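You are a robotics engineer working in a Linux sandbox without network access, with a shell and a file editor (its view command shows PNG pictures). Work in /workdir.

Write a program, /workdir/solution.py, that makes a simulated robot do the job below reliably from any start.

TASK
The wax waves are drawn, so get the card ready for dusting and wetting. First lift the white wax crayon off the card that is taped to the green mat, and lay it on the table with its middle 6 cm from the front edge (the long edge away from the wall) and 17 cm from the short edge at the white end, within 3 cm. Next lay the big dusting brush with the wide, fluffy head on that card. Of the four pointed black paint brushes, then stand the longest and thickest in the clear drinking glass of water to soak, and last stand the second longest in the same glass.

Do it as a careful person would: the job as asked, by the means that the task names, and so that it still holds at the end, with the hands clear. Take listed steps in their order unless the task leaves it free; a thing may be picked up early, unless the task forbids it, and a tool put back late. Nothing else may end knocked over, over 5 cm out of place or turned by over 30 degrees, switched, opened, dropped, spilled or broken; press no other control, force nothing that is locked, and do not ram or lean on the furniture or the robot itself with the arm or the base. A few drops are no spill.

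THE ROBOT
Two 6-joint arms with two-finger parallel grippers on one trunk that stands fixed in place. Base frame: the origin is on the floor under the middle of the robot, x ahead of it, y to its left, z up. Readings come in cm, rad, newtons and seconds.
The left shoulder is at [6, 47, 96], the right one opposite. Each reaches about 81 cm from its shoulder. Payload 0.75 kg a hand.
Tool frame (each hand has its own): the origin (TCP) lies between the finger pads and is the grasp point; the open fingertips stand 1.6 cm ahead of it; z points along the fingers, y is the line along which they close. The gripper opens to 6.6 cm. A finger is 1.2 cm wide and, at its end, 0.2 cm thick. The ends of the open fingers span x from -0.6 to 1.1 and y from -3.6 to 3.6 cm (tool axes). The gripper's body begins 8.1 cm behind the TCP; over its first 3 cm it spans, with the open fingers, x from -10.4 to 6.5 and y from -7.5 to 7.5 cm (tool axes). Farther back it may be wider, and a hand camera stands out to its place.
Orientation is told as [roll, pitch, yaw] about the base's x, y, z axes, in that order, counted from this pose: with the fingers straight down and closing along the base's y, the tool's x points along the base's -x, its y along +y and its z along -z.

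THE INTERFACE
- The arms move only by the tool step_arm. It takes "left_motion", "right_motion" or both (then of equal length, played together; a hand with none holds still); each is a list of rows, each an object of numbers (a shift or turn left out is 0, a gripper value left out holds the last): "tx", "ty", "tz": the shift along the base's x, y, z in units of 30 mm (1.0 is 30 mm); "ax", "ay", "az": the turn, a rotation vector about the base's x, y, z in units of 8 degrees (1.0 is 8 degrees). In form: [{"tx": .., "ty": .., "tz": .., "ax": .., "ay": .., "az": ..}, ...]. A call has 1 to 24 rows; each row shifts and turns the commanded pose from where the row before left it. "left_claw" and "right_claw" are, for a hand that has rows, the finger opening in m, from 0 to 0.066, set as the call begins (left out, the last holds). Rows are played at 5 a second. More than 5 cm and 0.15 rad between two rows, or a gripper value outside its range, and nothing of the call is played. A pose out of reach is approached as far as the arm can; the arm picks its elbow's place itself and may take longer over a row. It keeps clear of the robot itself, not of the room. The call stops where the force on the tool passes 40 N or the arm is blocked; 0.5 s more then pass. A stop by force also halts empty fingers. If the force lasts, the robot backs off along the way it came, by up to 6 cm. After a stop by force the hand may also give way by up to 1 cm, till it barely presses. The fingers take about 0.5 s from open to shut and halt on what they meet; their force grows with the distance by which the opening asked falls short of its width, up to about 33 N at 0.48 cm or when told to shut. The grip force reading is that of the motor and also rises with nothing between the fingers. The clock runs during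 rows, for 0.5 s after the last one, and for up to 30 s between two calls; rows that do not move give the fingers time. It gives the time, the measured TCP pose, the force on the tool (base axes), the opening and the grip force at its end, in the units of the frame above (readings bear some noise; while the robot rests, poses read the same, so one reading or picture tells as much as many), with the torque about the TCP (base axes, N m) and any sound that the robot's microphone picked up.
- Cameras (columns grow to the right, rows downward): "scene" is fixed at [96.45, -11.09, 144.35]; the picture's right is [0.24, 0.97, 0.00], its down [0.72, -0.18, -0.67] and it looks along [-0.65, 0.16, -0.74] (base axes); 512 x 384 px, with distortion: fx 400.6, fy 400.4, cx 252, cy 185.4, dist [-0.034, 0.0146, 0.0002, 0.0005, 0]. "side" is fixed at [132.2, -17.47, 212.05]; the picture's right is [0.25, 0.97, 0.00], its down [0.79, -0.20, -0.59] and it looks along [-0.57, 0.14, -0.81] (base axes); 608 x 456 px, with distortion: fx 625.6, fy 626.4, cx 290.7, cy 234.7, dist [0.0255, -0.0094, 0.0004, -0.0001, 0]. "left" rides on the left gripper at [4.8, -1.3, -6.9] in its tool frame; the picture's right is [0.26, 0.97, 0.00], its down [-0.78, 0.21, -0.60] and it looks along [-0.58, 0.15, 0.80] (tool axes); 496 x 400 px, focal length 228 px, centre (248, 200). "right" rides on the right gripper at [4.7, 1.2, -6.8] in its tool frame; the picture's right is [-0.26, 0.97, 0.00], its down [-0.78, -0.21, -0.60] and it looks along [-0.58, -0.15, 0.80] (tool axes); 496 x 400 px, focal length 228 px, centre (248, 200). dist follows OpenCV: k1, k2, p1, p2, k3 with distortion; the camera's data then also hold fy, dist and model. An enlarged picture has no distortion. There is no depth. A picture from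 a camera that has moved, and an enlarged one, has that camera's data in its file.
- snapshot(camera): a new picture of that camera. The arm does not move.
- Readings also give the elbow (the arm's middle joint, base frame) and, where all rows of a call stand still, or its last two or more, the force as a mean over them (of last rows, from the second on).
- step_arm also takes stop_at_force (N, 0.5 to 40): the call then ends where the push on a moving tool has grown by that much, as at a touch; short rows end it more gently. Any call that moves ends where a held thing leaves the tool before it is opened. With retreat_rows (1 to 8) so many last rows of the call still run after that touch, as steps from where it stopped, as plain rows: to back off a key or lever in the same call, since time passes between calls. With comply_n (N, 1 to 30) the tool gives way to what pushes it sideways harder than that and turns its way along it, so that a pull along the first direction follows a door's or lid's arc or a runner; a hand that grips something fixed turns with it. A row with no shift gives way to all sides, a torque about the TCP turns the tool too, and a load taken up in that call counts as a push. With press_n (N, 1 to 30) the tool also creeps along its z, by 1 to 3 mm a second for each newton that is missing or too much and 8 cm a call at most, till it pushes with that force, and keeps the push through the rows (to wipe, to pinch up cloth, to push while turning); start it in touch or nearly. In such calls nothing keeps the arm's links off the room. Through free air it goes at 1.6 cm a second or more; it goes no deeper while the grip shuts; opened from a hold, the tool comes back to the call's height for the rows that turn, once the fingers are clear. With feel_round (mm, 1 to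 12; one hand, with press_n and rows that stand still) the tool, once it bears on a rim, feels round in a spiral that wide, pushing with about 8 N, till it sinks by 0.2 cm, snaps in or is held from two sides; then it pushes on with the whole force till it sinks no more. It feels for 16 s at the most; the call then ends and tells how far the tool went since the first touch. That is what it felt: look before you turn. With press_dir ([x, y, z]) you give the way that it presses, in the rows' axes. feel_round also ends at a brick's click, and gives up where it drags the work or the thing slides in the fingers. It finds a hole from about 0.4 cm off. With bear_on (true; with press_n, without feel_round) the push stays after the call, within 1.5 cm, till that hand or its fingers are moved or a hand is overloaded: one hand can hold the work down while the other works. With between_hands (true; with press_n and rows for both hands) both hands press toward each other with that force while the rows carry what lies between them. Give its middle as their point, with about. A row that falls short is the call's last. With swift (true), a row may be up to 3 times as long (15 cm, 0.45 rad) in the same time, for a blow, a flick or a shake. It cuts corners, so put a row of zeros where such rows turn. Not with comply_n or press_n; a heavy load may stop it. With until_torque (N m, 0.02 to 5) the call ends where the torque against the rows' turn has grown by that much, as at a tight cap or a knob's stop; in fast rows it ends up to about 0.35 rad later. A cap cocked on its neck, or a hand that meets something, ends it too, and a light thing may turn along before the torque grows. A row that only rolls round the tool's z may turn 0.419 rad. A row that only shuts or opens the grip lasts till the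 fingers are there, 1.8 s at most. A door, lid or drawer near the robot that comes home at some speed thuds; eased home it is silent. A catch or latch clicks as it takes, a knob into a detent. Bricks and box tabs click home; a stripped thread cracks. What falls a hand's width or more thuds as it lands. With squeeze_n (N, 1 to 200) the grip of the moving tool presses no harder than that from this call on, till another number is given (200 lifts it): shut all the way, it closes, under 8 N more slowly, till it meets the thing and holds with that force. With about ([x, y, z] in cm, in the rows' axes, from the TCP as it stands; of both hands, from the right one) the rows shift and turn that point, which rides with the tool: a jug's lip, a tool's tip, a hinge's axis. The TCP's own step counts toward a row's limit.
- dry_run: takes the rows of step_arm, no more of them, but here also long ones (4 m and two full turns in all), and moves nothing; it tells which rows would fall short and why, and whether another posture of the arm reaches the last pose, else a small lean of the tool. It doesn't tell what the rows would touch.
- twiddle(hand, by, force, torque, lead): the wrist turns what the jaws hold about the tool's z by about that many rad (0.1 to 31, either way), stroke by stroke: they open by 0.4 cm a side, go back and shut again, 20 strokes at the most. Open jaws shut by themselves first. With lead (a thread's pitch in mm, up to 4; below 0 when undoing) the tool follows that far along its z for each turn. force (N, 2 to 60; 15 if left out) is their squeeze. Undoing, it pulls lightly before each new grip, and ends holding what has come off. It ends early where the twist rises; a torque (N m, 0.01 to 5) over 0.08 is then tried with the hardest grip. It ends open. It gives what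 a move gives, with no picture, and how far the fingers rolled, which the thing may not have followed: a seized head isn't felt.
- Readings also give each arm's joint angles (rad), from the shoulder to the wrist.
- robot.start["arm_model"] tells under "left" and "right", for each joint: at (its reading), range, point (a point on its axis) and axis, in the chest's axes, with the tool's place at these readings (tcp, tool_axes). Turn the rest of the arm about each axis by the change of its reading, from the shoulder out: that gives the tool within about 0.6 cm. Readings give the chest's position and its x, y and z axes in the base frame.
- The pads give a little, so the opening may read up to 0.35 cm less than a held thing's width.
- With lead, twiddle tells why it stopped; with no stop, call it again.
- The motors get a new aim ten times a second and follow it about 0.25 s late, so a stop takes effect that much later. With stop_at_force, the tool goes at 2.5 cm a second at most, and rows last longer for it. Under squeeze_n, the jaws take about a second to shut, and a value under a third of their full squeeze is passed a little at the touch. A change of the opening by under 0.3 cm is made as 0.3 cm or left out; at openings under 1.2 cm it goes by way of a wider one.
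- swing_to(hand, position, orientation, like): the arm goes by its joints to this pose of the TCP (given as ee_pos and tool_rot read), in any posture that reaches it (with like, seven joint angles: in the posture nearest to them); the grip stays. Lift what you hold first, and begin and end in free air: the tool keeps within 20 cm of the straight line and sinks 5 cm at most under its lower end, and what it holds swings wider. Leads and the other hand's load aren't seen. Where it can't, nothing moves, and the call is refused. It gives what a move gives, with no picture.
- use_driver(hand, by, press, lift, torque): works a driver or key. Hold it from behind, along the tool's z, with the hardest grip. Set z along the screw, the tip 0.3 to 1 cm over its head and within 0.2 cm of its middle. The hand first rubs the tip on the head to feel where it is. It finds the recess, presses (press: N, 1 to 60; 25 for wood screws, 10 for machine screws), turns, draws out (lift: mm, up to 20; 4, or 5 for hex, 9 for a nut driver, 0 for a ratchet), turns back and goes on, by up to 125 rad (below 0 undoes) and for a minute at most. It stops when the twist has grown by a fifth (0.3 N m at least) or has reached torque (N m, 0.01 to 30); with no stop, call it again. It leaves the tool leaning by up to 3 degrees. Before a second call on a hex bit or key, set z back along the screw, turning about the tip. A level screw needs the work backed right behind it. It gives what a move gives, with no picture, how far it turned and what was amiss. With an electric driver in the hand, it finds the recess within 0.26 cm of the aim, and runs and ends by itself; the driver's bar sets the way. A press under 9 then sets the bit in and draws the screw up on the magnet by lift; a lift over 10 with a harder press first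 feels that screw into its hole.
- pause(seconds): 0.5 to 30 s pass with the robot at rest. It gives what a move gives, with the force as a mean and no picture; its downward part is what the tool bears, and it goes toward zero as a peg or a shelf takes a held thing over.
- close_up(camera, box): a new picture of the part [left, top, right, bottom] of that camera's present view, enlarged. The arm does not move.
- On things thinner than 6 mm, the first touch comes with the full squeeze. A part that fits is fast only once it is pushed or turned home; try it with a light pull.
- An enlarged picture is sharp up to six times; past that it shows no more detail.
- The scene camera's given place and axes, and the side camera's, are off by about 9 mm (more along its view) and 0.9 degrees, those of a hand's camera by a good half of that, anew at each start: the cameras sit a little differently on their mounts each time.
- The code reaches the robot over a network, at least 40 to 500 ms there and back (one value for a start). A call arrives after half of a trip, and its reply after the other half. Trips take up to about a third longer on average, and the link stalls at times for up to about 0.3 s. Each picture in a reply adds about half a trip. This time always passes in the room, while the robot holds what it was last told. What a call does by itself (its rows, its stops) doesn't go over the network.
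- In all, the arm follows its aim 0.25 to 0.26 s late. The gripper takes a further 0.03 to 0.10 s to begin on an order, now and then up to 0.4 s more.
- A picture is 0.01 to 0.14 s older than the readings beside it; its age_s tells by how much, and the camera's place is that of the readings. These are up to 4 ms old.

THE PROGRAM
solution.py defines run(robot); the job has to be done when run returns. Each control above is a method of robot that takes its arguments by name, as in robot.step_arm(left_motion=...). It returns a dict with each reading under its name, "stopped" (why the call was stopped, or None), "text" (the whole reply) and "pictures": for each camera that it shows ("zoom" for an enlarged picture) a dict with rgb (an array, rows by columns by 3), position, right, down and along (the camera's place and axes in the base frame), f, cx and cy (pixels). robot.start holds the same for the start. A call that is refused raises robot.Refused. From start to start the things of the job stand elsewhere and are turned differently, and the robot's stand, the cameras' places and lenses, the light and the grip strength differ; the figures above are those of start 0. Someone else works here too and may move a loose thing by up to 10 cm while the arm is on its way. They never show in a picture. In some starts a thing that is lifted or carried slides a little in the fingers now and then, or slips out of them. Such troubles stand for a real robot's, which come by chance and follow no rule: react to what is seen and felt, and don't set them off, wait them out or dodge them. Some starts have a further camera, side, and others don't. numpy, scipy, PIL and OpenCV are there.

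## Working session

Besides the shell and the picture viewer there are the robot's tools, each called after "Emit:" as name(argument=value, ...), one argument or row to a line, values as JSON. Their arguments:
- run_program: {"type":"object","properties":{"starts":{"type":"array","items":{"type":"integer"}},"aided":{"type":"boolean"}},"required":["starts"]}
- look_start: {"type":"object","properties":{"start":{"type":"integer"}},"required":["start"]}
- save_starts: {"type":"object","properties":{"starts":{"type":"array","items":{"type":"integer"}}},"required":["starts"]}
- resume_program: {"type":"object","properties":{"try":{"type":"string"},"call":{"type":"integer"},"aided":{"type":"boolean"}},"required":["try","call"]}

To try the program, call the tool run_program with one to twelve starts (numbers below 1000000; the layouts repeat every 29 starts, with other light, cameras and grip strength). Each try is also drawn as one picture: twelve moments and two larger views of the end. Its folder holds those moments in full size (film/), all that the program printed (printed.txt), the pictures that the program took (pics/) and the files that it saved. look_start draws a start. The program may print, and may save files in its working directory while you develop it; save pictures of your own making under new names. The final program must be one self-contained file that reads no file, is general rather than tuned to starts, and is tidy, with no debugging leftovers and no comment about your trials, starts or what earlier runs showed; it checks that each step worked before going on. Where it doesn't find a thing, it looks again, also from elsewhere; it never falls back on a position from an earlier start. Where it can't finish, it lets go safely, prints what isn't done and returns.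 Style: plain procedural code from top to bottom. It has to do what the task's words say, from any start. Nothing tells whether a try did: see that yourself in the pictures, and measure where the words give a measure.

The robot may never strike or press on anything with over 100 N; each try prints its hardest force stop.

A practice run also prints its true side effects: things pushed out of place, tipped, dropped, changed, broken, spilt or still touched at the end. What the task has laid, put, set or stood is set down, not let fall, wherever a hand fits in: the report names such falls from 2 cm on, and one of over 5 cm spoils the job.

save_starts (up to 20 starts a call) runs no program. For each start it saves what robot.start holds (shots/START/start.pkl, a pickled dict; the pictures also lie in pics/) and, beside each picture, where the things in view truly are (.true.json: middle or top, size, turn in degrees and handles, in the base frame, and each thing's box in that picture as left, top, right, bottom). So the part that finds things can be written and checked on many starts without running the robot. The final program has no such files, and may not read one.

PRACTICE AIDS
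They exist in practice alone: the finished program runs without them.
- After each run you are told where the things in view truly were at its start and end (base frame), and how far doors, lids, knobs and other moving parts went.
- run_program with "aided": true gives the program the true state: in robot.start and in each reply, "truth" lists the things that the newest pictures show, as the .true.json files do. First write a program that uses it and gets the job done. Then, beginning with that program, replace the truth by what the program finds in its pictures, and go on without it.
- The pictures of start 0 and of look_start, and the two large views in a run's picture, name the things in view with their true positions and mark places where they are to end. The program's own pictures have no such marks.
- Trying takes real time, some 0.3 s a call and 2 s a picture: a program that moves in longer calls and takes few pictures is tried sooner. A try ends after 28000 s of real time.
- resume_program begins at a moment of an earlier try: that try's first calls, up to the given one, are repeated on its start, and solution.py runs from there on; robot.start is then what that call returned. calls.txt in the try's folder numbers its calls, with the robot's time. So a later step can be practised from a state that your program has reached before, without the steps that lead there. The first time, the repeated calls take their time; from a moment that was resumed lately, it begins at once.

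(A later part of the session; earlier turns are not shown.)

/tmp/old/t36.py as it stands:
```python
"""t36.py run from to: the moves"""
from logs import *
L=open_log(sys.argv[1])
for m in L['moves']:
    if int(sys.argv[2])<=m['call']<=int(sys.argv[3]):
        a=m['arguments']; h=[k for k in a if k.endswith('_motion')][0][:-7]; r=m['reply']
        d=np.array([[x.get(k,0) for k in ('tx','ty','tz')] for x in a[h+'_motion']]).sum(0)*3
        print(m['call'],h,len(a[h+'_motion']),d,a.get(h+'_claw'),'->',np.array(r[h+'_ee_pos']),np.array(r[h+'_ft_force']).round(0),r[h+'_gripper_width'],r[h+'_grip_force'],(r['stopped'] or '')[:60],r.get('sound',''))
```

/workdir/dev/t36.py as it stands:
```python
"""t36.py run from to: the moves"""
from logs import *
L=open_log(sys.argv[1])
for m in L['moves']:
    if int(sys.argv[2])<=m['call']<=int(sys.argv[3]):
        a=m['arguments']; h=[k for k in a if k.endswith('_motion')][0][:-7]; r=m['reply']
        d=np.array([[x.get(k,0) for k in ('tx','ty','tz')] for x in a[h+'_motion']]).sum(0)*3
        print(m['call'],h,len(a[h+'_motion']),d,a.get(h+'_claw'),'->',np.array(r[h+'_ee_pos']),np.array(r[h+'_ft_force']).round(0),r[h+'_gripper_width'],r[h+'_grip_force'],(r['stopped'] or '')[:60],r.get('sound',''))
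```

Emit:
run_program(
  starts=[116,117,118,119],
)

```text
start 116: the program ran to its end; ended at 304 s after 189 calls; force stops 0; side effects: none; picture: runs/031_start116/film.png
truly, at the start (base frame, cm): white wax crayon middle [60.6, -7.0, 76.7], turned 124.0 degrees; front of the craft table top [85.2, -35.0, 76.0], turned -45.0 degrees; soft dusting brush middle [49.5, -1.4, 77.0], turned 45.0 degrees; watercolour card middle [62.0, -7.1, 76.2], turned -45.0 degrees; thick paint brush middle [53.1, 14.8, 76.6], turned -45.0 degrees; brush glass top [31.0, 10.0, 77.2], turned -166.0 degrees; medium paint brush middle [39.6, 4.1, 76.4], turned 48.0 degrees; brush glass middle [31.0, 10.0, 80.6], turned -166.0 degrees; bottom-edge tape strip middle [57.1, -12.0, 76.2], turned -45.0 degrees; flat greeting card middle [64.3, 19.1, 76.0], turned -48.0 degrees; left-edge tape strip middle [58.3, -3.2, 76.3], turned -135.0 degrees; small craft mat middle [62.2, -7.0, 76.1], turned -45.0 degrees; right-edge tape strip middle [66.0, -10.9, 76.3], turned -134.0 degrees; top-edge tape strip middle [66.9, -2.2, 76.2], turned -45.0 degrees; practice card middle [75.7, 10.6, 76.0], turned -41.0 degrees; hello stamp middle [70.0, 38.9, 77.3], turned -57.0 degrees
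truly, at the end (base frame, cm): white wax crayon middle [40.3, 0.4, 76.4], turned 50.0 degrees; front of the craft table top [85.2, -35.0, 76.0], turned -45.0 degrees; soft dusting brush middle [60.1, -9.4, 77.2], turned 46.0 degrees; watercolour card middle [61.4, -7.6, 76.2], turned -45.0 degrees; thick paint brush middle [27.5, 10.7, 86.2], turned -13.0 degrees; brush glass top [31.0, 10.0, 77.2], turned -166.0 degrees; medium paint brush middle [33.8, 8.6, 85.2], turned 170.0 degrees; brush glass middle [31.0, 10.0, 80.6], turned -166.0 degrees
Done: lay the white crayon near the table's front edge.
Done: lay the dusting brush on the card.
Done: stand the longest paint brush in the glass.
Done: stand the second longest paint brush in the glass.
cpu 37.1 pictures 80 MB 476

start 117: the program ran to its end; ended at 345 s after 190 calls; force stops 0; side effects: none; picture: runs/031_start117/film.png
truly, at the start (base frame, cm): white wax crayon middle [60.6, -7.0, 76.7], turned 124.0 degrees; front of the craft table top [85.2, -35.0, 76.0], turned -45.0 degrees; soft dusting brush middle [50.4, -2.5, 77.0], turned 49.0 degrees; watercolour card middle [62.0, -7.1, 76.2], turned -45.0 degrees; thick paint brush middle [54.9, 14.9, 76.6], turned 136.0 degrees; brush glass top [41.7, 10.6, 77.2], turned -39.0 degrees; medium paint brush middle [44.2, 2.9, 76.4], turned 44.0 degrees; brush glass middle [41.7, 10.6, 80.6], turned -39.0 degrees; flat greeting card middle [64.3, 19.1, 76.0], turned -48.0 degrees; left-edge tape strip middle [58.3, -3.2, 76.3], turned -135.0 degrees
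truly, at the end (base frame, cm): white wax crayon middle [38.8, 1.8, 76.4], turned 40.0 degrees; front of the craft table top [85.2, -35.0, 76.0], turned -45.0 degrees; soft dusting brush middle [59.8, -9.1, 77.2], turned 45.0 degrees; watercolour card middle [61.1, -7.4, 76.2], turned -45.0 degrees; thick paint brush middle [43.5, 13.8, 86.2], turned -120.0 degrees; brush glass top [41.7, 10.6, 77.2], turned -39.0 degrees; medium paint brush middle [43.1, 7.7, 85.4], turned 135.0 degrees; brush glass middle [41.7, 10.6, 80.6], turned -39.0 degrees
Done: lay the white crayon near the table's front edge.
Done: lay the dusting brush on the card.
Done: stand the longest paint brush in the glass.
Done: stand the second longest paint brush in the glass.
cpu 38.0 pictures 81 MB 427

start 118: the program ran to its end; ended at 347 s after 197 calls; force stops 0; side effects: none; picture: runs/031_start118/film.png
truly, at the start (base frame, cm): white wax crayon middle [37.9, -17.8, 76.7], turned 79.0 degrees; front of the craft table top [35.5, -55.0, 76.0], turned -90.0 degrees; soft dusting brush middle [34.0, -6.0, 77.0], turned 0.0 degrees; watercolour card middle [38.8, -18.9, 76.2], turned -90.0 degrees; thick paint brush middle [48.1, 6.3, 76.6], turned 4.0 degrees; brush glass top [42.5, 15.7, 77.2], turned -175.0 degrees; medium paint brush middle [31.2, 7.0, 76.4], turned 72.0 degrees; right-edge tape strip middle [38.9, -24.4, 76.3], turned -180.0 degrees; small craft mat middle [39.0, -19.0, 76.1], turned -90.0 degrees; bottom-edge tape strip middle [31.8, -18.9, 76.2], turned -90.0 degrees; brush glass middle [42.5, 15.7, 80.6], turned -175.0 degrees; left-edge tape strip middle [39.0, -13.5, 76.3], turned 180.0 degrees; top-edge tape strip middle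 [45.7, -18.9, 76.2], turned -90.0 degrees; practice card middle [61.0, -16.0, 76.0], turned -86.0 degrees; fine paint brush middle [62.2, -32.7, 76.3], turned 4.0 degrees; flat greeting card middle [59.0, -2.0, 76.0], turned -93.0 degrees
truly, at the end (base frame, cm): white wax crayon middle [27.0, 3.8, 76.4], turned 69.0 degrees; front of the craft table top [35.5, -55.0, 76.0], turned -90.0 degrees; soft dusting brush middle [37.7, -19.1, 77.2], turned 0.0 degrees; watercolour card middle [39.1, -19.0, 76.2], turned -90.0 degrees; thick paint brush middle [45.7, 13.9, 86.2], turned 151.0 degrees; brush glass top [42.5, 15.7, 77.2], turned -175.0 degrees; medium paint brush middle [39.6, 14.6, 85.3], turned 40.0 degrees; brush glass middle [42.5, 15.7, 80.6], turned -175.0 degrees; bottom-edge tape strip middle [32.2, -18.9, 76.2], turned -90.0 degrees; right-edge tape strip middle [39.3, -24.4, 76.3], turned -179.0 degrees; small craft mat middle [39.3, -19.1, 76.1], turned -90.0 degrees
Trying again, as something has moved while the hand was on its way.
Done: lay the white crayon near the table's front edge.
Done: lay the dusting brush on the card.
Done: stand the longest paint brush in the glass.
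Done: stand the second longest paint brush in the glass.
cpu 38.5 pictures 83 MB 396

start 119: the program ran to its end; ended at 298 s after 186 calls; force stops 0; side effects: none; picture: runs/031_start119/film.png
truly, at the start (base frame, cm): white wax crayon middle [60.6, -7.0, 76.7], turned 124.0 degrees; front of the craft table top [85.2, -35.0, 76.0], turned -45.0 degrees; soft dusting brush middle [49.5, -1.4, 77.0], turned 45.0 degrees; watercolour card middle [62.0, -7.2, 76.2], turned -45.0 degrees; thick paint brush middle [53.1, 14.8, 76.6], turned -45.0 degrees; brush glass top [38.3, 14.7, 77.2], turned 54.0 degrees; medium paint brush middle [40.9, 5.7, 76.4], turned 49.0 degrees; brush glass middle [38.3, 14.7, 80.6], turned 54.0 degrees; left-edge tape strip middle [58.3, -3.2, 76.3], turned -135.0 degrees; flat greeting card middle [64.3, 19.1, 76.0], turned -48.0 degrees
truly, at the end (base frame, cm): white wax crayon middle [40.6, 0.6, 76.4], turned 50.0 degrees; front of the craft table top [85.2, -35.0, 76.0], turned -45.0 degrees; soft dusting brush middle [59.6, -9.4, 77.3], turned 45.0 degrees; watercolour card middle [61.2, -7.4, 76.2], turned -45.0 degrees; thick paint brush middle [39.1, 18.3, 86.2], turned -106.0 degrees; brush glass top [38.3, 14.7, 77.2], turned 54.0 degrees; medium paint brush middle [39.8, 12.0, 85.2], turned 104.0 degrees; brush glass middle [38.3, 14.7, 80.6], turned 54.0 degrees
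Done: lay the white crayon near the table's front edge.
Done: lay the dusting brush on the card.
Done: stand the longest paint brush in the glass.
Done: stand the second longest paint brush in the glass.
cpu 33.5 pictures 76 MB 447
```

Emit:
run_program(
  starts=[120,121,122,123],
)

```text
start 120: the program ran to its end; ended at 401 s after 189 calls; force stops 0; side effects: none; picture: runs/032_start120/film.png
truly, at the start (base frame, cm): white wax crayon middle [37.9, -17.8, 76.7], turned 79.0 degrees; soft dusting brush middle [34.0, -9.1, 77.0], turned -4.0 degrees; watercolour card middle [38.8, -18.9, 76.2], turned -90.0 degrees; thick paint brush middle [48.0, 2.9, 76.6], turned -90.0 degrees; brush glass top [33.6, 15.7, 77.2], turned -80.0 degrees; medium paint brush middle [33.7, 0.5, 76.4], turned -174.0 degrees; right-edge tape strip middle [38.9, -24.4, 76.3], turned -179.0 degrees; top-edge tape strip middle [45.7, -18.9, 76.2], turned -90.0 degrees; small craft mat middle [39.0, -19.0, 76.1], turned -90.0 degrees; left-edge tape strip middle [39.0, -13.5, 76.3], turned 180.0 degrees; bottom-edge tape strip middle [31.8, -18.9, 76.2], turned -90.0 degrees; brush glass middle [33.6, 15.7, 80.6], turned -80.0 degrees; fine paint brush middle [62.2, -32.6, 76.3], turned 4.0 degrees; practice card middle [61.0, -16.0, 76.0], turned -86.0 degrees; thin paint brush middle [64.2, -33.5, 76.4], turned 7.0 degrees; narrow brush towel middle [66.1, -32.2, 76.0], its own corners [[54.6, -28.4, 76.0], [54.8, -36.4, 76.0], [77.7, -35.9, 76.2], [77.5, -28.0, 76.1]], 100% lying open
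truly, at the end (base frame, cm): white wax crayon middle [29.0, 3.6, 76.4], turned -1.0 degrees; soft dusting brush middle [38.0, -18.9, 77.2], turned -1.0 degrees; watercolour card middle [39.5, -18.7, 76.2], turned -90.0 degrees; thick paint brush middle [35.8, 18.6, 86.2], turned -127.0 degrees; brush glass top [33.6, 15.7, 77.2], turned -80.0 degrees; medium paint brush middle [32.3, 12.9, 85.2], turned 81.0 degrees; brush glass middle [33.6, 15.7, 80.6], turned -80.0 degrees; bottom-edge tape strip middle [32.6, -18.6, 76.2], turned -90.0 degrees; right-edge tape strip middle [39.6, -24.2, 76.3], turned -180.0 degrees; small craft mat middle [39.7, -18.8, 76.1], turned -90.0 degrees
Done: lay the white crayon near the table's front edge.
Done: lay the dusting brush on the card.
Done: stand the longest paint brush in the glass.
Done: stand the second longest paint brush in the glass.
cpu 42.6 pictures 77 MB 480

start 121: the program ran to its end; ended at 310 s after 190 calls; force stops 0; side effects: none; picture: runs/032_start121/film.png
truly, at the start (base frame, cm): white wax crayon middle [37.9, -17.8, 76.7], turned 79.0 degrees; front of the craft table top [35.5, -55.0, 76.0], turned -90.0 degrees; soft dusting brush middle [32.6, -5.7, 77.0], turned -9.0 degrees; watercolour card middle [38.8, -18.9, 76.2], turned -90.0 degrees; thick paint brush middle [48.0, 2.9, 76.6], turned -90.0 degrees; brush glass top [40.7, 11.3, 77.2], turned -88.0 degrees; medium paint brush middle [36.1, 1.0, 76.4], turned 0.0 degrees; brush glass middle [40.7, 11.3, 80.6], turned -88.0 degrees; right-edge tape strip middle [38.9, -24.4, 76.3], turned -180.0 degrees; small craft mat middle [39.0, -19.0, 76.1], turned -90.0 degrees; top-edge tape strip middle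 [45.7, -18.9, 76.2], turned -90.0 degrees; bottom-edge tape strip middle [31.8, -18.9, 76.2], turned -90.0 degrees; left-edge tape strip middle [39.0, -13.5, 76.3], turned 180.0 degrees; fine paint brush middle [62.2, -32.7, 76.3], turned 4.0 degrees; practice card middle [61.0, -16.0, 76.0], turned -86.0 degrees; thin paint brush middle [64.2, -33.5, 76.4], turned 7.0 degrees
truly, at the end (base frame, cm): white wax crayon middle [28.7, 4.0, 76.4], turned 0.0 degrees; front of the craft table top [35.5, -55.0, 76.0], turned -90.0 degrees; soft dusting brush middle [38.2, -19.3, 77.2], turned -1.0 degrees; watercolour card middle [39.5, -19.4, 76.2], turned -90.0 degrees; thick paint brush middle [43.4, 13.8, 86.1], turned -138.0 degrees; brush glass top [40.7, 11.3, 77.2], turned -88.0 degrees; medium paint brush middle [37.6, 11.6, 85.3], turned -25.0 degrees; brush glass middle [40.7, 11.3, 80.6], turned -88.0 degrees; bottom-edge tape strip middle [32.5, -19.3, 76.2], turned -90.0 degrees; right-edge tape strip middle [39.6, -24.8, 76.3], turned -180.0 degrees; small craft mat middle [39.7, -19.5, 76.1], turned -90.0 degrees
Trying again, as something has moved while the hand was on its way.
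Done: lay the white crayon near the table's front edge.
Done: lay the dusting brush on the card.
Done: stand the longest paint brush in the glass.
Done: stand the second longest paint brush in the glass.
cpu 44.1 pictures 82 MB 424

start 122: the program ran to its end; ended at 297 s after 183 calls; force stops 0; side effects: none; picture: runs/032_start122/film.png
truly, at the start (base frame, cm): white wax crayon middle [37.9, -17.8, 76.7], turned 79.0 degrees; front of the craft table top [35.5, -55.0, 76.0], turned -90.0 degrees; soft dusting brush middle [34.0, -6.0, 77.0], turned 0.0 degrees; watercolour card middle [38.8, -18.9, 76.2], turned -90.0 degrees; thick paint brush middle [48.0, 2.9, 76.6], turned -90.0 degrees; brush glass top [37.6, 12.4, 77.2], turned -52.0 degrees; medium paint brush middle [36.1, 1.0, 76.4], turned 0.0 degrees; brush glass middle [37.6, 12.4, 80.6], turned -52.0 degrees; small craft mat middle [39.0, -19.0, 76.1], turned -90.0 degrees; right-edge tape strip middle [38.9, -24.4, 76.3], turned -179.0 degrees; bottom-edge tape strip middle [31.8, -18.9, 76.2], turned -90.0 degrees; left-edge tape strip middle [39.0, -13.5, 76.3], turned 180.0 degrees; top-edge tape strip middle [45.7, -18.9, 76.2], turned -90.0 degrees; practice card middle [61.0, -16.0, 76.0], turned -86.0 degrees; fine paint brush middle [62.2, -32.6, 76.3], turned 4.0 degrees; flat greeting card middle [59.0, -2.0, 76.0], turned -93.0 degrees
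truly, at the end (base frame, cm): white wax crayon middle [28.8, 4.5, 76.4], turned 1.0 degrees; front of the craft table top [35.5, -55.0, 76.0], turned -90.0 degrees; soft dusting brush middle [41.5, -18.8, 77.2], turned 179.0 degrees; watercolour card middle [39.5, -18.8, 76.2], turned -90.0 degrees; thick paint brush middle [40.2, 14.9, 86.2], turned -133.0 degrees; brush glass top [37.6, 12.4, 77.2], turned -52.0 degrees; medium paint brush middle [35.8, 9.9, 85.2], turned 68.0 degrees; right-edge tape strip middle [39.6, -24.3, 76.3], turned -179.0 degrees; bottom-edge tape strip middle [32.5, -18.8, 76.2], turned -90.0 degrees; brush glass middle [37.6, 12.4, 80.6], turned -52.0 degrees; small craft mat middle [39.7, -18.9, 76.1], turned -90.0 degrees; left-edge tape strip middle [39.6, -13.4, 76.3], turned 180.0 degrees; top-edge tape strip middle [46.4, -18.8, 76.2], turned -90.0 degrees
Done: lay the white crayon near the table's front edge.
Done: lay the dusting brush on the card.
Done: stand the longest paint brush in the glass.
Done: stand the second longest paint brush in the glass.
cpu 40.9 pictures 76 MB 480

start 123: the program ran to its end; ended at 418 s after 226 calls; force stops 0; side effects: none; picture: runs/032_start123/film.png
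truly, at the start (base frame, cm): white wax crayon middle [37.9, -17.8, 76.7], turned 79.0 degrees; front of the craft table top [35.5, -55.0, 76.0], turned -90.0 degrees; soft dusting brush middle [34.0, -6.0, 77.0], turned 0.0 degrees; watercolour card middle [38.8, -18.9, 76.2], turned -90.0 degrees; thick paint brush middle [48.0, 2.9, 76.6], turned -90.0 degrees; brush glass top [40.8, 13.8, 77.2], turned -178.0 degrees; medium paint brush middle [29.3, 9.9, 76.4], turned -121.0 degrees; brush glass middle [40.8, 13.8, 80.6], turned -178.0 degrees; bottom-edge tape strip middle [31.8, -18.9, 76.2], turned -90.0 degrees; right-edge tape strip middle [38.9, -24.4, 76.3], turned -180.0 degrees; small craft mat middle [39.0, -19.0, 76.1], turned -90.0 degrees; left-edge tape strip middle [39.0, -13.5, 76.3], turned 180.0 degrees; top-edge tape strip middle [45.7, -18.9, 76.2], turned -90.0 degrees; flat greeting card middle [59.0, -2.0, 76.0], turned -93.0 degrees; practice card middle [61.0, -16.0, 76.0], turned -86.0 degrees; fine paint brush middle [62.2, -32.7, 76.3], turned 4.0 degrees
truly, at the end (base frame, cm): white wax crayon middle [28.9, 2.5, 76.4], turned 60.0 degrees; soft dusting brush middle [38.2, -18.6, 77.2], turned 0.0 degrees; watercolour card middle [39.4, -19.1, 76.2], turned -90.0 degrees; thick paint brush middle [44.3, 14.9, 86.2], turned -165.0 degrees; brush glass top [40.8, 13.8, 77.2], turned -178.0 degrees; medium paint brush middle [37.8, 13.0, 85.3], turned 35.0 degrees; brush glass middle [40.8, 13.8, 80.6], turned -178.0 degrees; right-edge tape strip middle [39.5, -24.6, 76.3], turned -179.0 degrees; small craft mat middle [39.6, -19.2, 76.1], turned -90.0 degrees; bottom-edge tape strip middle [32.4, -19.1, 76.2], turned -90.0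 degrees; top-edge tape strip middle [46.3, -19.1, 76.2], turned -90.0 degrees; left-edge tape strip middle [39.5, -13.6, 76.3], turned 180.0 degrees; fine paint brush middle [62.2, -32.7, 76.3], turned 4.0 degrees; thin paint brush middle [64.2, -33.5, 76.4], turned 7.0 degrees
   call 111 STOPPED stopped in row 9 (left hand): the held thing left the tool; the commanded pose is now the measured one
Trying again, as the left hand was stopped (stopped in row 9 (left hand): the held thing left the tool; the commanded pose is now the measured one).
   call 132 STOPPED stopped in row 11 (left hand): the held thing left the tool; the commanded pose is now the measured one
Trying again, as the left hand was stopped (stopped in row 11 (left hand): the held thing left the tool; the commanded pose is now the measured one).
Done: lay the white crayon near the table's front edge.
Done: lay the dusting brush on the card.
Done: stand the longest paint brush in the glass.
Done: stand the second longest paint brush in the glass.
cpu 54.3 pictures 93 MB 463
```

```bash
cd /workdir && export OPENBLAS_NUM_THREADS=1; for s in 123; do echo "== $s"; cut -c1-170 runs/032_start$s/notes.txt | grep -v "^      " | grep -v "mat 0.0" | head -90; done; grep -B6 -A3 "Trying" runs/032_start121/notes.txt runs/031_start118/notes.txt | cut -c1-220; python dev/t36.py 032_start123 104 134
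```

```text
== 123
[29 v12 74s]   search scene glass q 1.00 shown 1.00 at [40.84 14.42 75.65] way [1. 0. 0.]
[30 v13 74s]   search scene dusting brush q 0.92 shown 1.00 at [34.2  -5.68 76.63] way [1.   0.   0.05]
[31 v14 74s]   search scene longest paint  q 0.92 shown 1.00 at [48.13  3.31 76.2 ] way [ 0. -1.  0.]
[32 v15 74s]   rival second longest third longest  0.93 0.79
[32 v15 74s]   search scene second longest q 0.93 shown 1.00 at [29.58 10.54 76.07] way [-0.5  -0.87  0.01]
[33 v16 74s]   search scene white crayon q 0.97 shown 1.00 at [ 37.96 -17.94  76.27] way [0.19 0.98 0.  ]
[33 v16 74s] round set()
[33 v16 74s] plan white crayon right -1.0 [10.  0.  0.] 0.25
[37 v18 93s] own white crayon q 0.74 shown 1.00 at [ 38.18 -17.74  76.32] way [0.18 0.98 0.  ]
[47 v20 107s] shut right off [0.05 0.12 0.27] 0.75 0.8 26.0
[50 v21 114s] mat 0.28 0.58
[51 v22 114s] mat search [-0.    0.6   0.06] 0.56 0.61
[52 v23 114s]   follow left dusting brush q 0.19 shown 0.58 at [33.84 -5.8  76.66] way [0.99 0.11 0.05]
[52 v23 114s]   follow left second longest q 0.24 shown 1.00 at [29.23  9.83 76.13] way [-0.5  -0.87  0.01]
[52 v23 114s]   search scene second longest none
[52 v23 114s]   search left second longest none
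[57 v25 125s] release white crayon q 0.00 shown 0.00 at [29.05  2.42 76.32] way [0.5  0.87 0.  ]
[65 v28 137s] round set()
[65 v28 137s] plan dusting brush right -0.5 [ 10.   0. 180.] 0.11
[68 v29 148s] mat 0.36 0.44
[69 v30 148s] own dusting brush q 0.99 shown 0.76 at [34.2  -5.6  76.67] way [1.   0.02 0.05]
[79 v32 164s] shut right off [0.06 0.05 0.2 ] 1.8 1.9 18.8
[88 v36 178s] release dusting brush q 0.00 shown 0.00 at [ 38.43 -18.41  77.12] way [1.   0.01 0.06]
[96 v39 189s] round set()
[96 v39 189s] plan longest paint brush left -1.0 [10.  0.  0.] 3.8
[100 v41 202s] own longest paint  q 0.81 shown 0.77 at [48.32  3.12 76.24] way [ 0. -1.  0.]
[110 v43 216s] shut left off [ 0.08 -0.26  0.2 ] 1.02 1.13 20.1
   call 111 STOPPED stopped in row 9 (left hand): the held thing left the tool; the commanded pose is now the measured one
Trying again, as the left hand was stopped (stopped in row 9 (left hand): the held thing left the tool; the commanded pose is now the measured one).
[117 v47 225s]   search scene longest paint  q 0.90 shown 1.00 at [48.05  5.   76.25] way [-0.03 -1.    0.  ]
[117 v47 225s] round set()
[117 v47 225s] plan longest paint brush left -2.5 [-10.  15. 180.] 4.07
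[121 v49 236s] own longest paint  q 0.91 shown 0.83 at [47.84  5.31 76.25] way [-0.05 -1.    0.  ]
[130 v51 250s] shut left off [ 0.12 -0.26  0.24] 1.05 1.04 18.7
   call 132 STOPPED stopped in row 11 (left hand): the held thing left the tool; the commanded pose is now the measured one
Trying again, as the left hand was stopped (stopped in row 11 (left hand): the held thing left the tool; the commanded pose is now the measured one).
[138 v55 263s]   search scene longest paint  q 0.98 shown 1.00 at [40.49 -1.49 76.25] way [-0.72 -0.7   0.  ]
[138 v55 263s] round set()
[138 v55 263s] plan longest paint brush left -2.5 [  0.  15. 180.] 2.11
[141 v57 273s] own longest paint  q 1.00 shown 0.83 at [40.45 -1.19 76.25] way [-0.73 -0.69 -0.  ]
[150 v59 286s] shut left off [ 0.11 -0.27  0.22] 1.02 1.04 20.4
[158 v64 296s] hold -0.25 -0.0 1.86 longest paint  q 0.00 shown 0.00 at [47.25 15.65 98.02] way [-0.5  -0.11 -0.86]
[158 v64 296s] assumed longest paint  q 0.00 shown 0.00 at [47.11 15.63 97.81] way [-0.51 -0.11 -0.85]
[168 v70 310s] release longest paint  q 0.00 shown 0.00 at [44.3  15.35 86.88] way [-0.48 -0.13 -0.87]
[180 v74 333s]   standing left longest paint  q 0.63 shown 1.00 at [44.64 15.47 85.84] way [-0.58 -0.17 -0.8 ]
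[181 v74 337s] round set()
[181 v74 337s] plan second longest paint brush left -2.0 [0. 0. 0.] 0.18
[185 v76 349s] own second longest q 0.84 shown 0.88 at [29.3   9.96 76.15] way [-0.51 -0.86  0.01]
[195 v78 364s] shut left off [ 0.04 -0.08  0.19] 0.72 0.77 27.4
[204 v83 377s] hold 0.5 0.02 1.04 second longest q 0.00 shown 0.00 at [36.91 11.85 96.72] way [ 0.29  0.33 -0.9 ]
[204 v83 377s] assumed second longest q 0.00 shown 0.00 at [36.77 11.71 97.18] way [ 0.29  0.34 -0.9 ]
[214 v89 392s] release second longest q 0.00 shown 0.00 at [38.15 14.43 86.16] way [ 0.37  0.22 -0.9 ]
[225 v93 412s]   standing left longest paint  q 0.43 shown 1.00 at [44.64 15.31 85.87] way [-0.56 -0.21 -0.8 ]
[225 v93 412s]   standing left second longest q 0.45 shown 1.00 at [38.18 13.34 84.88] way [ 0.48  0.35 -0.8 ]
[226 v93 418s] round set()
Done: lay the white crayon near the table's front edge.
Done: lay the dusting brush on the card.
Done: stand the longest paint brush in the glass.
Done: stand the second longest paint brush in the glass.
cpu 54.3 pictures 93 MB 463
runs/032_start121/notes.txt-       dusting brush at [ 37.86 -19.26  76.98] way [ 1.   -0.04  0.05]
runs/032_start121/notes.txt-[94 v38 165s] plan longest paint brush left -1.0 [  0.   8. 180.] 6.54
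runs/032_start121/notes.txt-[97 v40 172s]   follow scene longest paint  q -1.00 shown 0.66 at [47.24  2.29 76.33] way [ 0.1 -1.  -0. ]
runs/032_start121/notes.txt-[97 v40 172s]   follow left longest paint  q -1.00 shown 0.63 at [48.13 -1.49 76.33] way [-0.03 -1.   -0.  ]
runs/032_start121/notes.txt-[98 v41 172s]   search scene longest paint  q 0.88 shown 1.00 at [50.43  9.5  76.33] way [-0.04 -1.    0.  ]
runs/032_start121/notes.txt-[98 v41 172s] changed set() ['glass', 'longest paint brush', 'second longest paint brush', 'white crayon', 'dusting brush'] [0.4  7.12 0.   0.   0.03 0.03]
runs/032_start121/notes.txt:Trying again, as something has moved while the hand was on its way.
runs/032_start121/notes.txt-[103 v44 182s] round set()
runs/032_start121/notes.txt-       glass at [40.59 11.34 75.81] way [1. 0. 0.]
runs/032_start121/notes.txt-       longest paint  at [50.43  9.43 76.33] way [-0.04 -1.    0.  ]
--
runs/031_start118/notes.txt-[100 v40 190s]   follow scene longest paint  q 0.26 shown 1.00 at [51.53  7.77 76.36] way [1.   0.08 0.  ]
runs/031_start118/notes.txt-[100 v40 190s]   follow left longest paint  q -0.02 shown 1.00 at [51.67  7.74 76.36] way [1.   0.02 0.  ]
runs/031_start118/notes.txt-[101 v41 190s]   refused scene longest paint  q 0.97 shown 0.91 at [56.76  8.23 76.36] way [ 1.    0.05 -0.  ]
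runs/031_start118/notes.txt-[101 v41 190s]   search scene longest paint  none
runs/031_start118/notes.txt-[102 v42 190s]   search left longest paint  q 0.81 shown 1.00 at [57.71  8.16 76.36] way [ 1.    0.06 -0.  ]
runs/031_start118/notes.txt-[102 v42 190s] changed set() ['glass', 'longest paint brush', 'second longest paint brush', 'white crayon', 'dusting brush'] [0.02 9.92 0.   0.   0.   0.04]
runs/031_start118/notes.txt:Trying again, as something has moved while the hand was on its way.
runs/031_start118/notes.txt-[108 v45 203s] round set()
runs/031_start118/notes.txt-       glass at [42.11 16.   75.77] way [1. 0. 0.]
runs/031_start118/notes.txt-       longest paint  at [56.78  8.31 76.36] way [1.   0.06 0.  ]
106 left 3 [ 0.18 -0.3  -1.06] None -> [48.03  3.77 78.28] [-20.  20.   4.] 2.61 0.0  
107 left 3 [-0.04 -0.18 -0.93] None -> [48.06  3.48 77.86] [-18.  18.   9.] 2.64 1.1  
108 left 1 [0.18 0.09 0.76] None -> [48.11  3.45 77.87] [-6.  6.  4.] 2.61 1.5  
109 left 3 [0 0 0] 0.016763636363636363 -> [48.13  3.42 77.84] [ 12. -10.   5.] 1.71 1.6  
110 left 3 [0 0 0] 0.0 -> [48.14  3.39 77.84] [10. -8.  4.] 1.02 20.1  
111 left 9 [0.25 1.16 7.7 ] None -> [48.03  4.93 83.16] [-17.  16.  -3.] 0.0 25.5 stopped in row 9 (left hand): the held thing left the tool;  
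112 left 17 [-21.13  30.62  21.67] None -> [ 27.2   35.22 106.27] [ 7. -2.  4.] 0.0 25.9  
113 left 1 [0 0 0] 0.066 -> [ 27.19  35.22 106.26] [-2. -1.  0.] 6.6 0.1  
118 left 24 [ 18.45 -29.53 -22.71] None -> [45.27  6.08 82.94] [-16.  21.   0.] 6.6 0.2  
119 left 1 [0 0 0] None -> [45.28  6.06 82.89] [-16.  21.   1.] 6.6 0.0  
122 left 1 [0 0 0] 0.025445454545454545 -> [45.27  5.97 82.89] [-13.  18.   2.] 2.61 0.0  
123 left 4 [ 0.81  0.33 -1.83] None -> [46.29  5.95 81.5 ] [ 4. -6.  5.] 2.61 0.0  
124 left 4 [ 0.52  0.34 -2.11] None -> [46.63  6.29 79.29] [-1.  0.  3.] 2.61 0.1  
127 left 4 [ 0.76 -0.1  -0.63] None -> [47.31  6.44 78.38] [-12.  12.   4.] 2.61 0.1  
128 left 3 [-0.21 -0.1  -1.01] None -> [47.34  6.44 78.08] [-20.  24.  12.] 2.64 1.6  
129 left 3 [0 0 0] 0.015945454545454544 -> [47.31  6.37 77.95] [-6.  5. 11.] 1.62 0.9  
130 left 3 [0 0 0] 0.0 -> [47.36  6.23 77.89] [-7.  9.  7.] 1.05 18.7  
131 left 10 [-1.59 -1.33  8.29] None -> [45.39  5.43 83.04] [-2.  3. -8.] 1.05 18.0  
132 left 24 [ -7.94 -14.19   8.36] None -> [39.38 -2.04 83.2 ] [-0.  1. -0.] 0.0 15.8 stopped in row 11 (left hand): the held thing left the tool; 
133 left 17 [-12.79  37.55  22.23] None -> [ 27.06  35.29 106.52] [12. -0.  4.] 0.0 16.2  
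134 left 1 [0 0 0] 0.066 -> [ 27.05  35.29 106.51] [-3. -1. -1.] 6.6 0.3  
```

View /workdir/runs/032_start123/film.png

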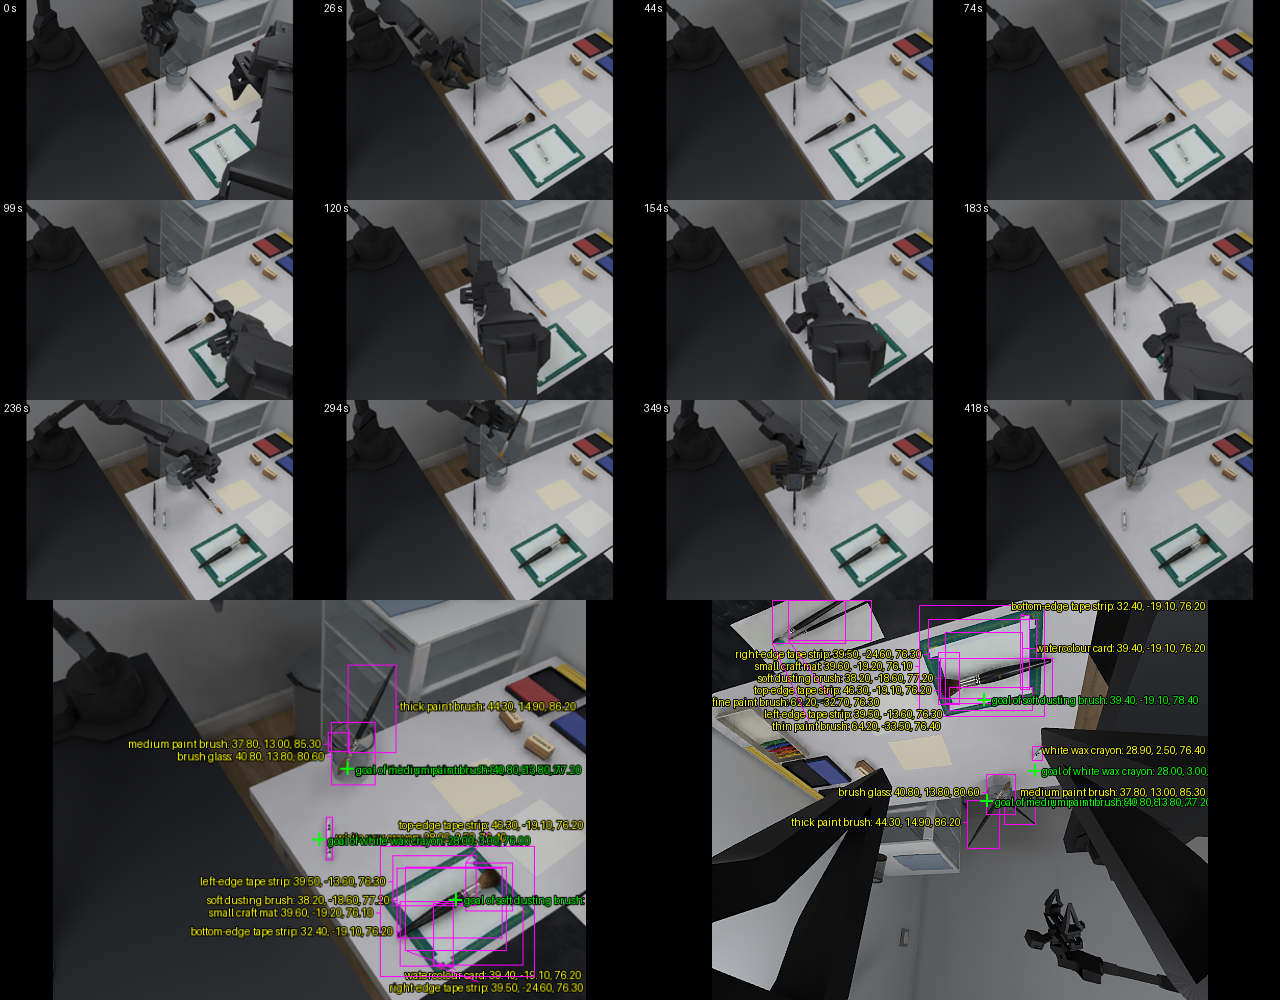

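Emit:
run_program(
  starts=[124,125,126,127],
)

```text
start 124: the program ran to its end; ended at 365 s after 190 calls; force stops 0; side effects: none; picture: runs/033_start124/film.png
truly, at the start (base frame, cm): white wax crayon middle [37.9, -17.8, 76.7], turned 79.0 degrees; front of the craft table top [35.5, -55.0, 76.0], turned -90.0 degrees; soft dusting brush middle [34.0, -6.0, 77.0], turned 0.0 degrees; watercolour card middle [38.8, -18.9, 76.2], turned -90.0 degrees; thick paint brush middle [48.0, 2.9, 76.6], turned -90.0 degrees; brush glass top [40.2, 15.3, 77.2], turned -44.0 degrees; medium paint brush middle [31.5, 11.8, 76.4], turned -98.0 degrees; brush glass middle [40.2, 15.3, 80.6], turned -44.0 degrees; small craft mat middle [39.0, -19.0, 76.1], turned -90.0 degrees; left-edge tape strip middle [39.0, -13.5, 76.3], turned 180.0 degrees; bottom-edge tape strip middle [31.8, -18.9, 76.2], turned -90.0 degrees; right-edge tape strip middle [38.9, -24.4, 76.3], turned -180.0 degrees; top-edge tape strip middle [45.7, -18.9, 76.2], turned -90.0 degrees; practice card middle [61.0, -16.0, 76.0], turned -86.0 degrees; flat greeting card middle [59.0, -2.0, 76.0], turned -93.0 degrees; fine paint brush middle [62.2, -32.7, 76.3], turned 4.0 degrees
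truly, at the end (base frame, cm): white wax crayon middle [27.0, 3.4, 76.4], turned 90.0 degrees; front of the craft table top [35.5, -55.0, 76.0], turned -90.0 degrees; soft dusting brush middle [40.7, -19.1, 77.2], turned -180.0 degrees; watercolour card middle [39.0, -18.9, 76.2], turned -90.0 degrees; thick paint brush middle [43.4, 17.2, 86.1], turned -148.0 degrees; brush glass top [40.2, 15.3, 77.2], turned -44.0 degrees; medium paint brush middle [37.3, 14.4, 85.2], turned 31.0 degrees; brush glass middle [40.2, 15.3, 80.6], turned -44.0 degrees; bottom-edge tape strip middle [32.1, -18.9, 76.2], turned -90.0 degrees; right-edge tape strip middle [39.2, -24.4, 76.3], turned -179.0 degrees; small craft mat middle [39.2, -19.0, 76.1], turned -90.0 degrees
Done: lay the white crayon near the table's front edge.
Done: lay the dusting brush on the card.
Done: stand the longest paint brush in the glass.
Done: stand the second longest paint brush in the glass.
cpu 45.4 pictures 80 MB 452

start 125: the program ran to its end; ended at 328 s after 195 calls; force stops 0; side effects: none; picture: runs/033_start125/film.png
truly, at the start (base frame, cm): white wax crayon middle [37.9, -17.8, 76.7], turned 79.0 degrees; front of the craft table top [35.5, -55.0, 76.0], turned -90.0 degrees; soft dusting brush middle [34.9, -6.7, 77.0], turned 4.0 degrees; watercolour card middle [38.8, -18.9, 76.2], turned -90.0 degrees; thick paint brush middle [49.3, 7.6, 76.6], turned -98.0 degrees; brush glass top [26.4, 15.9, 77.2], turned -107.0 degrees; medium paint brush middle [34.9, 3.1, 76.4], turned -3.0 degrees; brush glass middle [26.4, 15.9, 80.6], turned -107.0 degrees; small craft mat middle [39.0, -19.0, 76.1], turned -90.0 degrees; left-edge tape strip middle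 [39.0, -13.5, 76.3], turned 180.0 degrees; bottom-edge tape strip middle [31.8, -18.9, 76.2], turned -90.0 degrees; right-edge tape strip middle [38.9, -24.4, 76.3], turned -180.0 degrees; top-edge tape strip middle [45.7, -18.9, 76.2], turned -90.0 degrees; practice card middle [61.0, -16.0, 76.0], turned -86.0 degrees; flat greeting card middle [59.0, -2.0, 76.0], turned -93.0 degrees; fine paint brush middle [62.2, -32.7, 76.3], turned 4.0 degrees
truly, at the end (base frame, cm): white wax crayon middle [27.6, 1.6, 76.4], turned 170.0 degrees; front of the craft table top [35.5, -55.0, 76.0], turned -90.0 degrees; soft dusting brush middle [38.4, -18.6, 77.2], turned -2.0 degrees; watercolour card middle [39.7, -18.4, 76.2], turned -90.0 degrees; thick paint brush middle [28.5, 18.9, 86.2], turned -126.0 degrees; brush glass top [26.4, 15.9, 77.2], turned -107.0 degrees; medium paint brush middle [25.7, 12.9, 85.3], turned 95.0 degrees; brush glass middle [26.4, 15.9, 80.6], turned -107.0 degrees; bottom-edge tape strip middle [32.8, -18.4, 76.2], turned -90.0 degrees; right-edge tape strip middle [39.8, -23.9, 76.3], turned -180.0 degrees; small craft mat middle [39.9, -18.5, 76.1], turned -90.0 degrees
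Trying again, as something has moved while the hand was on its way.
Done: lay the white crayon near the table's front edge.
Done: lay the dusting brush on the card.
Done: stand the longest paint brush in the glass.
Done: stand the second longest paint brush in the glass.
cpu 47.6 pictures 82 MB 404

start 126: the program ran to its end; ended at 361 s after 184 calls; force stops 0; side effects: none; picture: runs/033_start126/film.png
truly, at the start (base frame, cm): white wax crayon middle [60.6, -7.0, 76.7], turned 124.0 degrees; front of the craft table top [85.2, -35.0, 76.0], turned -45.0 degrees; soft dusting brush middle [49.5, -1.4, 77.0], turned 45.0 degrees; watercolour card middle [62.0, -7.2, 76.2], turned -45.0 degrees; thick paint brush middle [53.1, 14.8, 76.6], turned -45.0 degrees; brush glass top [38.1, 15.1, 77.2], turned -149.0 degrees; medium paint brush middle [39.7, 3.2, 76.4], turned 33.0 degrees; brush glass middle [38.1, 15.1, 80.6], turned -149.0 degrees; flat greeting card middle [64.3, 19.1, 76.0], turned -48.0 degrees; left-edge tape strip middle [58.3, -3.2, 76.3], turned -135.0 degrees
truly, at the end (base frame, cm): white wax crayon middle [40.7, -0.3, 76.4], turned 30.0 degrees; front of the craft table top [85.2, -35.0, 76.0], turned -45.0 degrees; soft dusting brush middle [58.9, -9.9, 77.3], turned 45.0 degrees; watercolour card middle [60.6, -8.2, 76.2], turned -46.0 degrees; thick paint brush middle [40.0, 18.2, 86.2], turned -122.0 degrees; brush glass top [38.1, 15.1, 77.2], turned -149.0 degrees; medium paint brush middle [36.8, 12.3, 85.2], turned 82.0 degrees; brush glass middle [38.1, 15.1, 80.6], turned -149.0 degrees; wiping cloth middle [41.8, 67.0, 88.3], its own corners [[27.5, 67.3, 88.3], [41.0, 52.9, 88.3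], [55.5, 66.5, 88.4], [42.0, 80.9, 88.3]], 100% lying open
Done: lay the white crayon near the table's front edge.
Done: lay the dusting brush on the card.
Done: stand the longest paint brush in the glass.
Done: stand the second longest paint brush in the glass.
cpu 42.7 pictures 77 MB 462

start 127: the program ran to its end; ended at 421 s after 209 calls; force stops 0; side effects: none; picture: runs/033_start127/film.png
truly, at the start (base frame, cm): white wax crayon middle [37.9, -17.8, 76.7], turned 79.0 degrees; front of the craft table top [35.5, -55.0, 76.0], turned -90.0 degrees; soft dusting brush middle [31.5, -5.8, 77.0], turned -5.0 degrees; watercolour card middle [38.8, -18.9, 76.2], turned -90.0 degrees; thick paint brush middle [49.0, 5.4, 76.6], turned 91.0 degrees; brush glass top [42.0, 15.2, 77.2], turned -94.0 degrees; medium paint brush middle [35.4, 2.4, 76.4], turned -7.0 degrees; small craft mat middle [39.0, -19.0, 76.1], turned -90.0 degrees; left-edge tape strip middle [39.0, -13.5, 76.3], turned 180.0 degrees; bottom-edge tape strip middle [31.8, -18.9, 76.2], turned -90.0 degrees; right-edge tape strip middle [38.9, -24.4, 76.3], turned -180.0 degrees; top-edge tape strip middle [45.7, -18.9, 76.2], turned -90.0 degrees; brush glass middle [42.0, 15.2, 80.6], turned -94.0 degrees; practice card middle [61.0, -16.0, 76.0], turned -86.0 degrees; flat greeting card middle [59.0, -2.0, 76.0], turned -93.0 degrees; fine paint brush middle [62.2, -32.7, 76.3], turned 4.0 degrees
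truly, at the end (base frame, cm): white wax crayon middle [27.4, 1.6, 76.4], turned 169.0 degrees; front of the craft table top [35.5, -55.0, 76.0], turned -90.0 degrees; soft dusting brush middle [38.4, -19.1, 77.2], turned -1.0 degrees; watercolour card middle [39.5, -19.1, 76.2], turned -90.0 degrees; thick paint brush middle [44.6, 12.6, 86.2], turned 131.0 degrees; brush glass top [42.0, 15.2, 77.2], turned -94.0 degrees; medium paint brush middle [42.6, 18.3, 85.3], turned -120.0 degrees; brush glass middle [42.0, 15.2, 80.6], turned -94.0 degrees; right-edge tape strip middle [39.6, -24.6, 76.3], turned -180.0 degrees; bottom-edge tape strip middle [32.5, -19.0, 76.2], turned -90.0 degrees; small craft mat middle [39.7, -19.2, 76.1], turned -90.0 degrees; top-edge tape strip middle [46.4, -19.2, 76.2], turned -90.0 degrees; left-edge tape strip middle [39.7, -13.7, 76.3], turned 180.0 degrees
Trying again, as the fingers did not close on the longest paint brush.
Done: lay the white crayon near the table's front edge.
Done: lay the dusting brush on the card.
Done: stand the longest paint brush in the glass.
Done: stand the second longest paint brush in the glass.
cpu 45.9 pictures 84 MB 464
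```

```bash
cd /workdir && export OPENBLAS_NUM_THREADS=1; cut -c1-170 runs/033_start127/notes.txt | grep -v "^      " | grep -v "mat 0.0" | sed -n '8,60p'; python dev/t36.py 033_start127 96 140
```

```text
[37 v18 100s] own white crayon q 0.84 shown 1.00 at [ 37.77 -18.12  76.42] way [0.18 0.98 0.  ]
[47 v20 117s] shut right off [0.05 0.18 0.27] 0.75 0.8 20.4
[50 v21 124s] mat 0.75 1.0
[56 v24 134s] release white crayon q 0.00 shown 0.00 at [27.65  1.7  76.5 ] way [-0.99  0.17  0.  ]
[64 v27 146s] round set()
[64 v27 146s] plan dusting brush right -0.5 [  0.   0. 180.] 0.07
[67 v29 152s] own dusting brush q 1.00 shown 0.76 at [32.18 -5.72 76.86] way [ 1.   -0.08  0.05]
[72 v31 159s] changed set() ['glass', 'dusting brush', 'longest paint brush', 'second longest paint brush', 'white crayon'] [0.   1.36 0.02 0.14 0.   0.  ]
[77 v31 169s] shut right off [0.09 0.13 0.23] 1.77 1.9 19.6
[86 v35 185s] release dusting brush q 0.00 shown 0.00 at [ 37.94 -18.76  77.26] way [1.   0.   0.06]
[94 v38 197s] round set()
[94 v38 197s] plan longest paint brush left -2.5 [-10.  -8. 180.] 2.8
[98 v40 210s] own longest paint  q 0.91 shown 0.86 at [48.53  5.56 76.39] way [-0.04  1.    0.  ]
[105 v42 222s] leg left off [ 0.77 -0.2   1.43] turn [-1.33 -1.45  0.3 ]
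[108 v42 226s] shut left off [ 0.23 -0.4   0.89] 0.0 1.04 23.3
Trying again, as the fingers did not close on the longest paint brush.
[110 v42 230s] leg left off [-0.7   0.45 -2.72] turn [ 2.16  2.36 -0.05]
[116 v46 236s]   search scene longest paint  q 0.78 shown 1.00 at [47.    2.34 76.4 ] way [ 0.25  0.97 -0.  ]
[116 v46 236s] round set()
[116 v46 236s] plan longest paint brush right -5.5 [ 20.   0. 180.] 2.01
[120 v48 250s] own longest paint  q 0.97 shown 0.69 at [47.07  2.04 76.4 ] way [0.27 0.96 0.  ]
[130 v50 266s] shut right off [0.19 0.33 0.19] 0.82 0.88 21.7
[139 v55 279s] hold -0.5 -0.01 1.09 longest paint  q 0.00 shown 0.00 at [44.71 10.73 98.54] way [-0.28  0.4  -0.87]
[139 v55 279s] assumed longest paint  q 0.00 shown 0.00 at [44.48 10.91 98.12] way [-0.3   0.4  -0.87]
[149 v61 296s] release longest paint  q 0.00 shown 0.00 at [43.15 12.58 86.91] way [-0.25  0.43 -0.87]
[161 v65 322s]   standing left longest paint  q 0.68 shown 1.00 at [44.16 13.19 85.98] way [-0.4   0.45 -0.8 ]
[162 v65 327s] round set()
[162 v65 327s] plan second longest paint brush left -0.5 [ 10.  -8. 180.] 1.11
[167 v67 342s] own second longest q 0.95 shown 0.88 at [35.01  2.73 76.26] way [ 0.99 -0.11  0.01]
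[177 v69 358s] shut left off [ 0.1  -0.23  0.25] 0.75 0.85 23.7
[186 v74 374s] hold 0.0 -0.01 1.27 second longest q 0.00 shown 0.00 at [42.49 20.14 97.55] way [-0.25 -0.37 -0.9 ]
[186 v74 374s] assumed second longest q 0.00 shown 0.00 at [42.48 20.13 97.56] way [-0.25 -0.37 -0.89]
[196 v80 390s] release second longest q 0.00 shown 0.00 at [41.44 18.57 86.28] way [-0.22 -0.37 -0.9 ]
[208 v84 415s]   standing left longest paint  q 0.43 shown 1.00 at [43.89 13.05 85.95] way [-0.4   0.45 -0.8 ]
[208 v84 415s]   standing left second longest q 0.56 shown 1.00 at [42.21 18.76 84.99] way [-0.3  -0.51 -0.8 ]
[209 v84 420s] round set()
Done: lay the white crayon near the table's front edge.
Done: lay the dusting brush on the card.
Done: stand the longest paint brush in the glass.
Done: stand the second longest paint brush in the glass.
cpu 45.9 pictures 84 MB 464
96 left 18 [  0.45 -18.29 -17.14] None -> [47.77  3.64 82.53] [-16.  18.   3.] 6.6 0.0  
99 left 1 [0 0 0] 0.025445454545454545 -> [47.85  3.48 82.59] [-6.  9.  2.] 2.58 0.0  
100 left 4 [-0.   -1.18 -0.94] None -> [47.76  2.46 81.63] [-15.  18.   3.] 2.58 0.1  
101 left 4 [ 0.37 -0.53 -2.13] None -> [48.11  1.85 79.46] [-16.  18.   3.] 2.58 0.1  
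104 left 3 [ 0.37  0.   -1.05] None -> [48.48  1.39 79.14] [-18.  19.   7.] 2.58 0.2  
105 left 4 [ 0.03  0.19 -1.66] None -> [49.15  1.38 78.91] [-0.  2. 15.] 2.58 0.1  
106 left 1 [-0.11 -0.17  0.78] None -> [49.07  1.36 78.93] [-8. 10. 10.] 2.55 0.0  
107 left 3 [0 0 0] 0.015945454545454544 -> [48.82  1.29 78.82] [ 5. -5. 11.] 1.53 0.1  
108 left 3 [0 0 0] 0.0 -> [48.61  1.18 78.66] [  9. -10.  12.] 0.0 23.3  
109 left 3 [0 0 0] 0.025445454545454545 -> [49.06  1.36 78.93] [-5.  6.  8.] 2.45 0.0  
110 left 9 [-0.93  1.41  7.06] None -> [47.37  3.09 82.46] [ 17. -18.  -6.] 2.52 0.0  
111 left 17 [-20.45  32.9   20.75] None -> [ 27.3   35.73 106.19] [ 4. -2.  4.] 2.52 0.0  
112 left 1 [0 0 0] 0.066 -> [ 27.26  35.73 106.17] [-0. -2.  2.] 6.6 0.0  
117 right 24 [ 16.62  22.79 -16.89] None -> [ 42.02 -12.43  97.49] [-10. -10.  -2.] 6.56 0.0  
118 right 12 [  2.72   6.23 -15.27] None -> [44.72 -6.24 82.13] [-11. -12.   3.] 6.56 0.0  
121 right 1 [0 0 0] 0.023809090909090908 -> [44.78 -6.13 82.18] [-13. -13.   2.] 2.38 0.0  
122 right 4 [ 0.45  0.91 -1.23] None -> [45.06 -5.25 80.83] [-12. -11.   3.] 2.38 0.0  
123 right 4 [ 0.27  0.86 -1.91] None -> [45.3  -4.35 78.93] [ -9. -10.   4.] 2.38 0.1  
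126 right 3 [ 0.19  0.39 -1.06] None -> [45.54 -4.11 77.82] [-11. -12.   4.] 2.38 0.1  
127 right 3 [ 0.05  0.39 -0.86] None -> [45.73 -3.65 77.41] [-12. -14.   9.] 2.41 0.1  
128 right 1 [ 0.15 -0.09  0.72] None -> [45.78 -3.55 77.41] [3. 2. 2.] 2.38 0.0  
129 right 3 [0 0 0] 0.014309090909090908 -> [45.69 -3.5  77.43] [4. 5. 2.] 1.39 0.1  
130 right 3 [0 0 0] 0.0 -> [45.74 -3.5  77.41] [-4. -3.  0.] 0.82 21.7  
131 right 9 [-0.48 -2.31  7.09] None -> [45.03 -5.77 82.91] [14. 13. -6.] 0.82 21.0  
132 right 24 [-0.03 13.83 19.48] None -> [ 45.62   8.07 104.11] [-5. -9.  1.] 0.82 20.7  
133 right 1 [0 0 0] None -> [ 45.58   8.1  104.06] [ -6. -12.   0.] 0.82 21.1  
134 left 7 [1.12 0.75 8.77] None -> [ 28.54  36.47 114.27] [ 1.  2. -8.] 6.6 0.1  
140 right 5 [-0.65 -0.71  0.96] None -> [ 45.25   7.81 102.64] [12. 23. -1.] 0.82 20.7  
```

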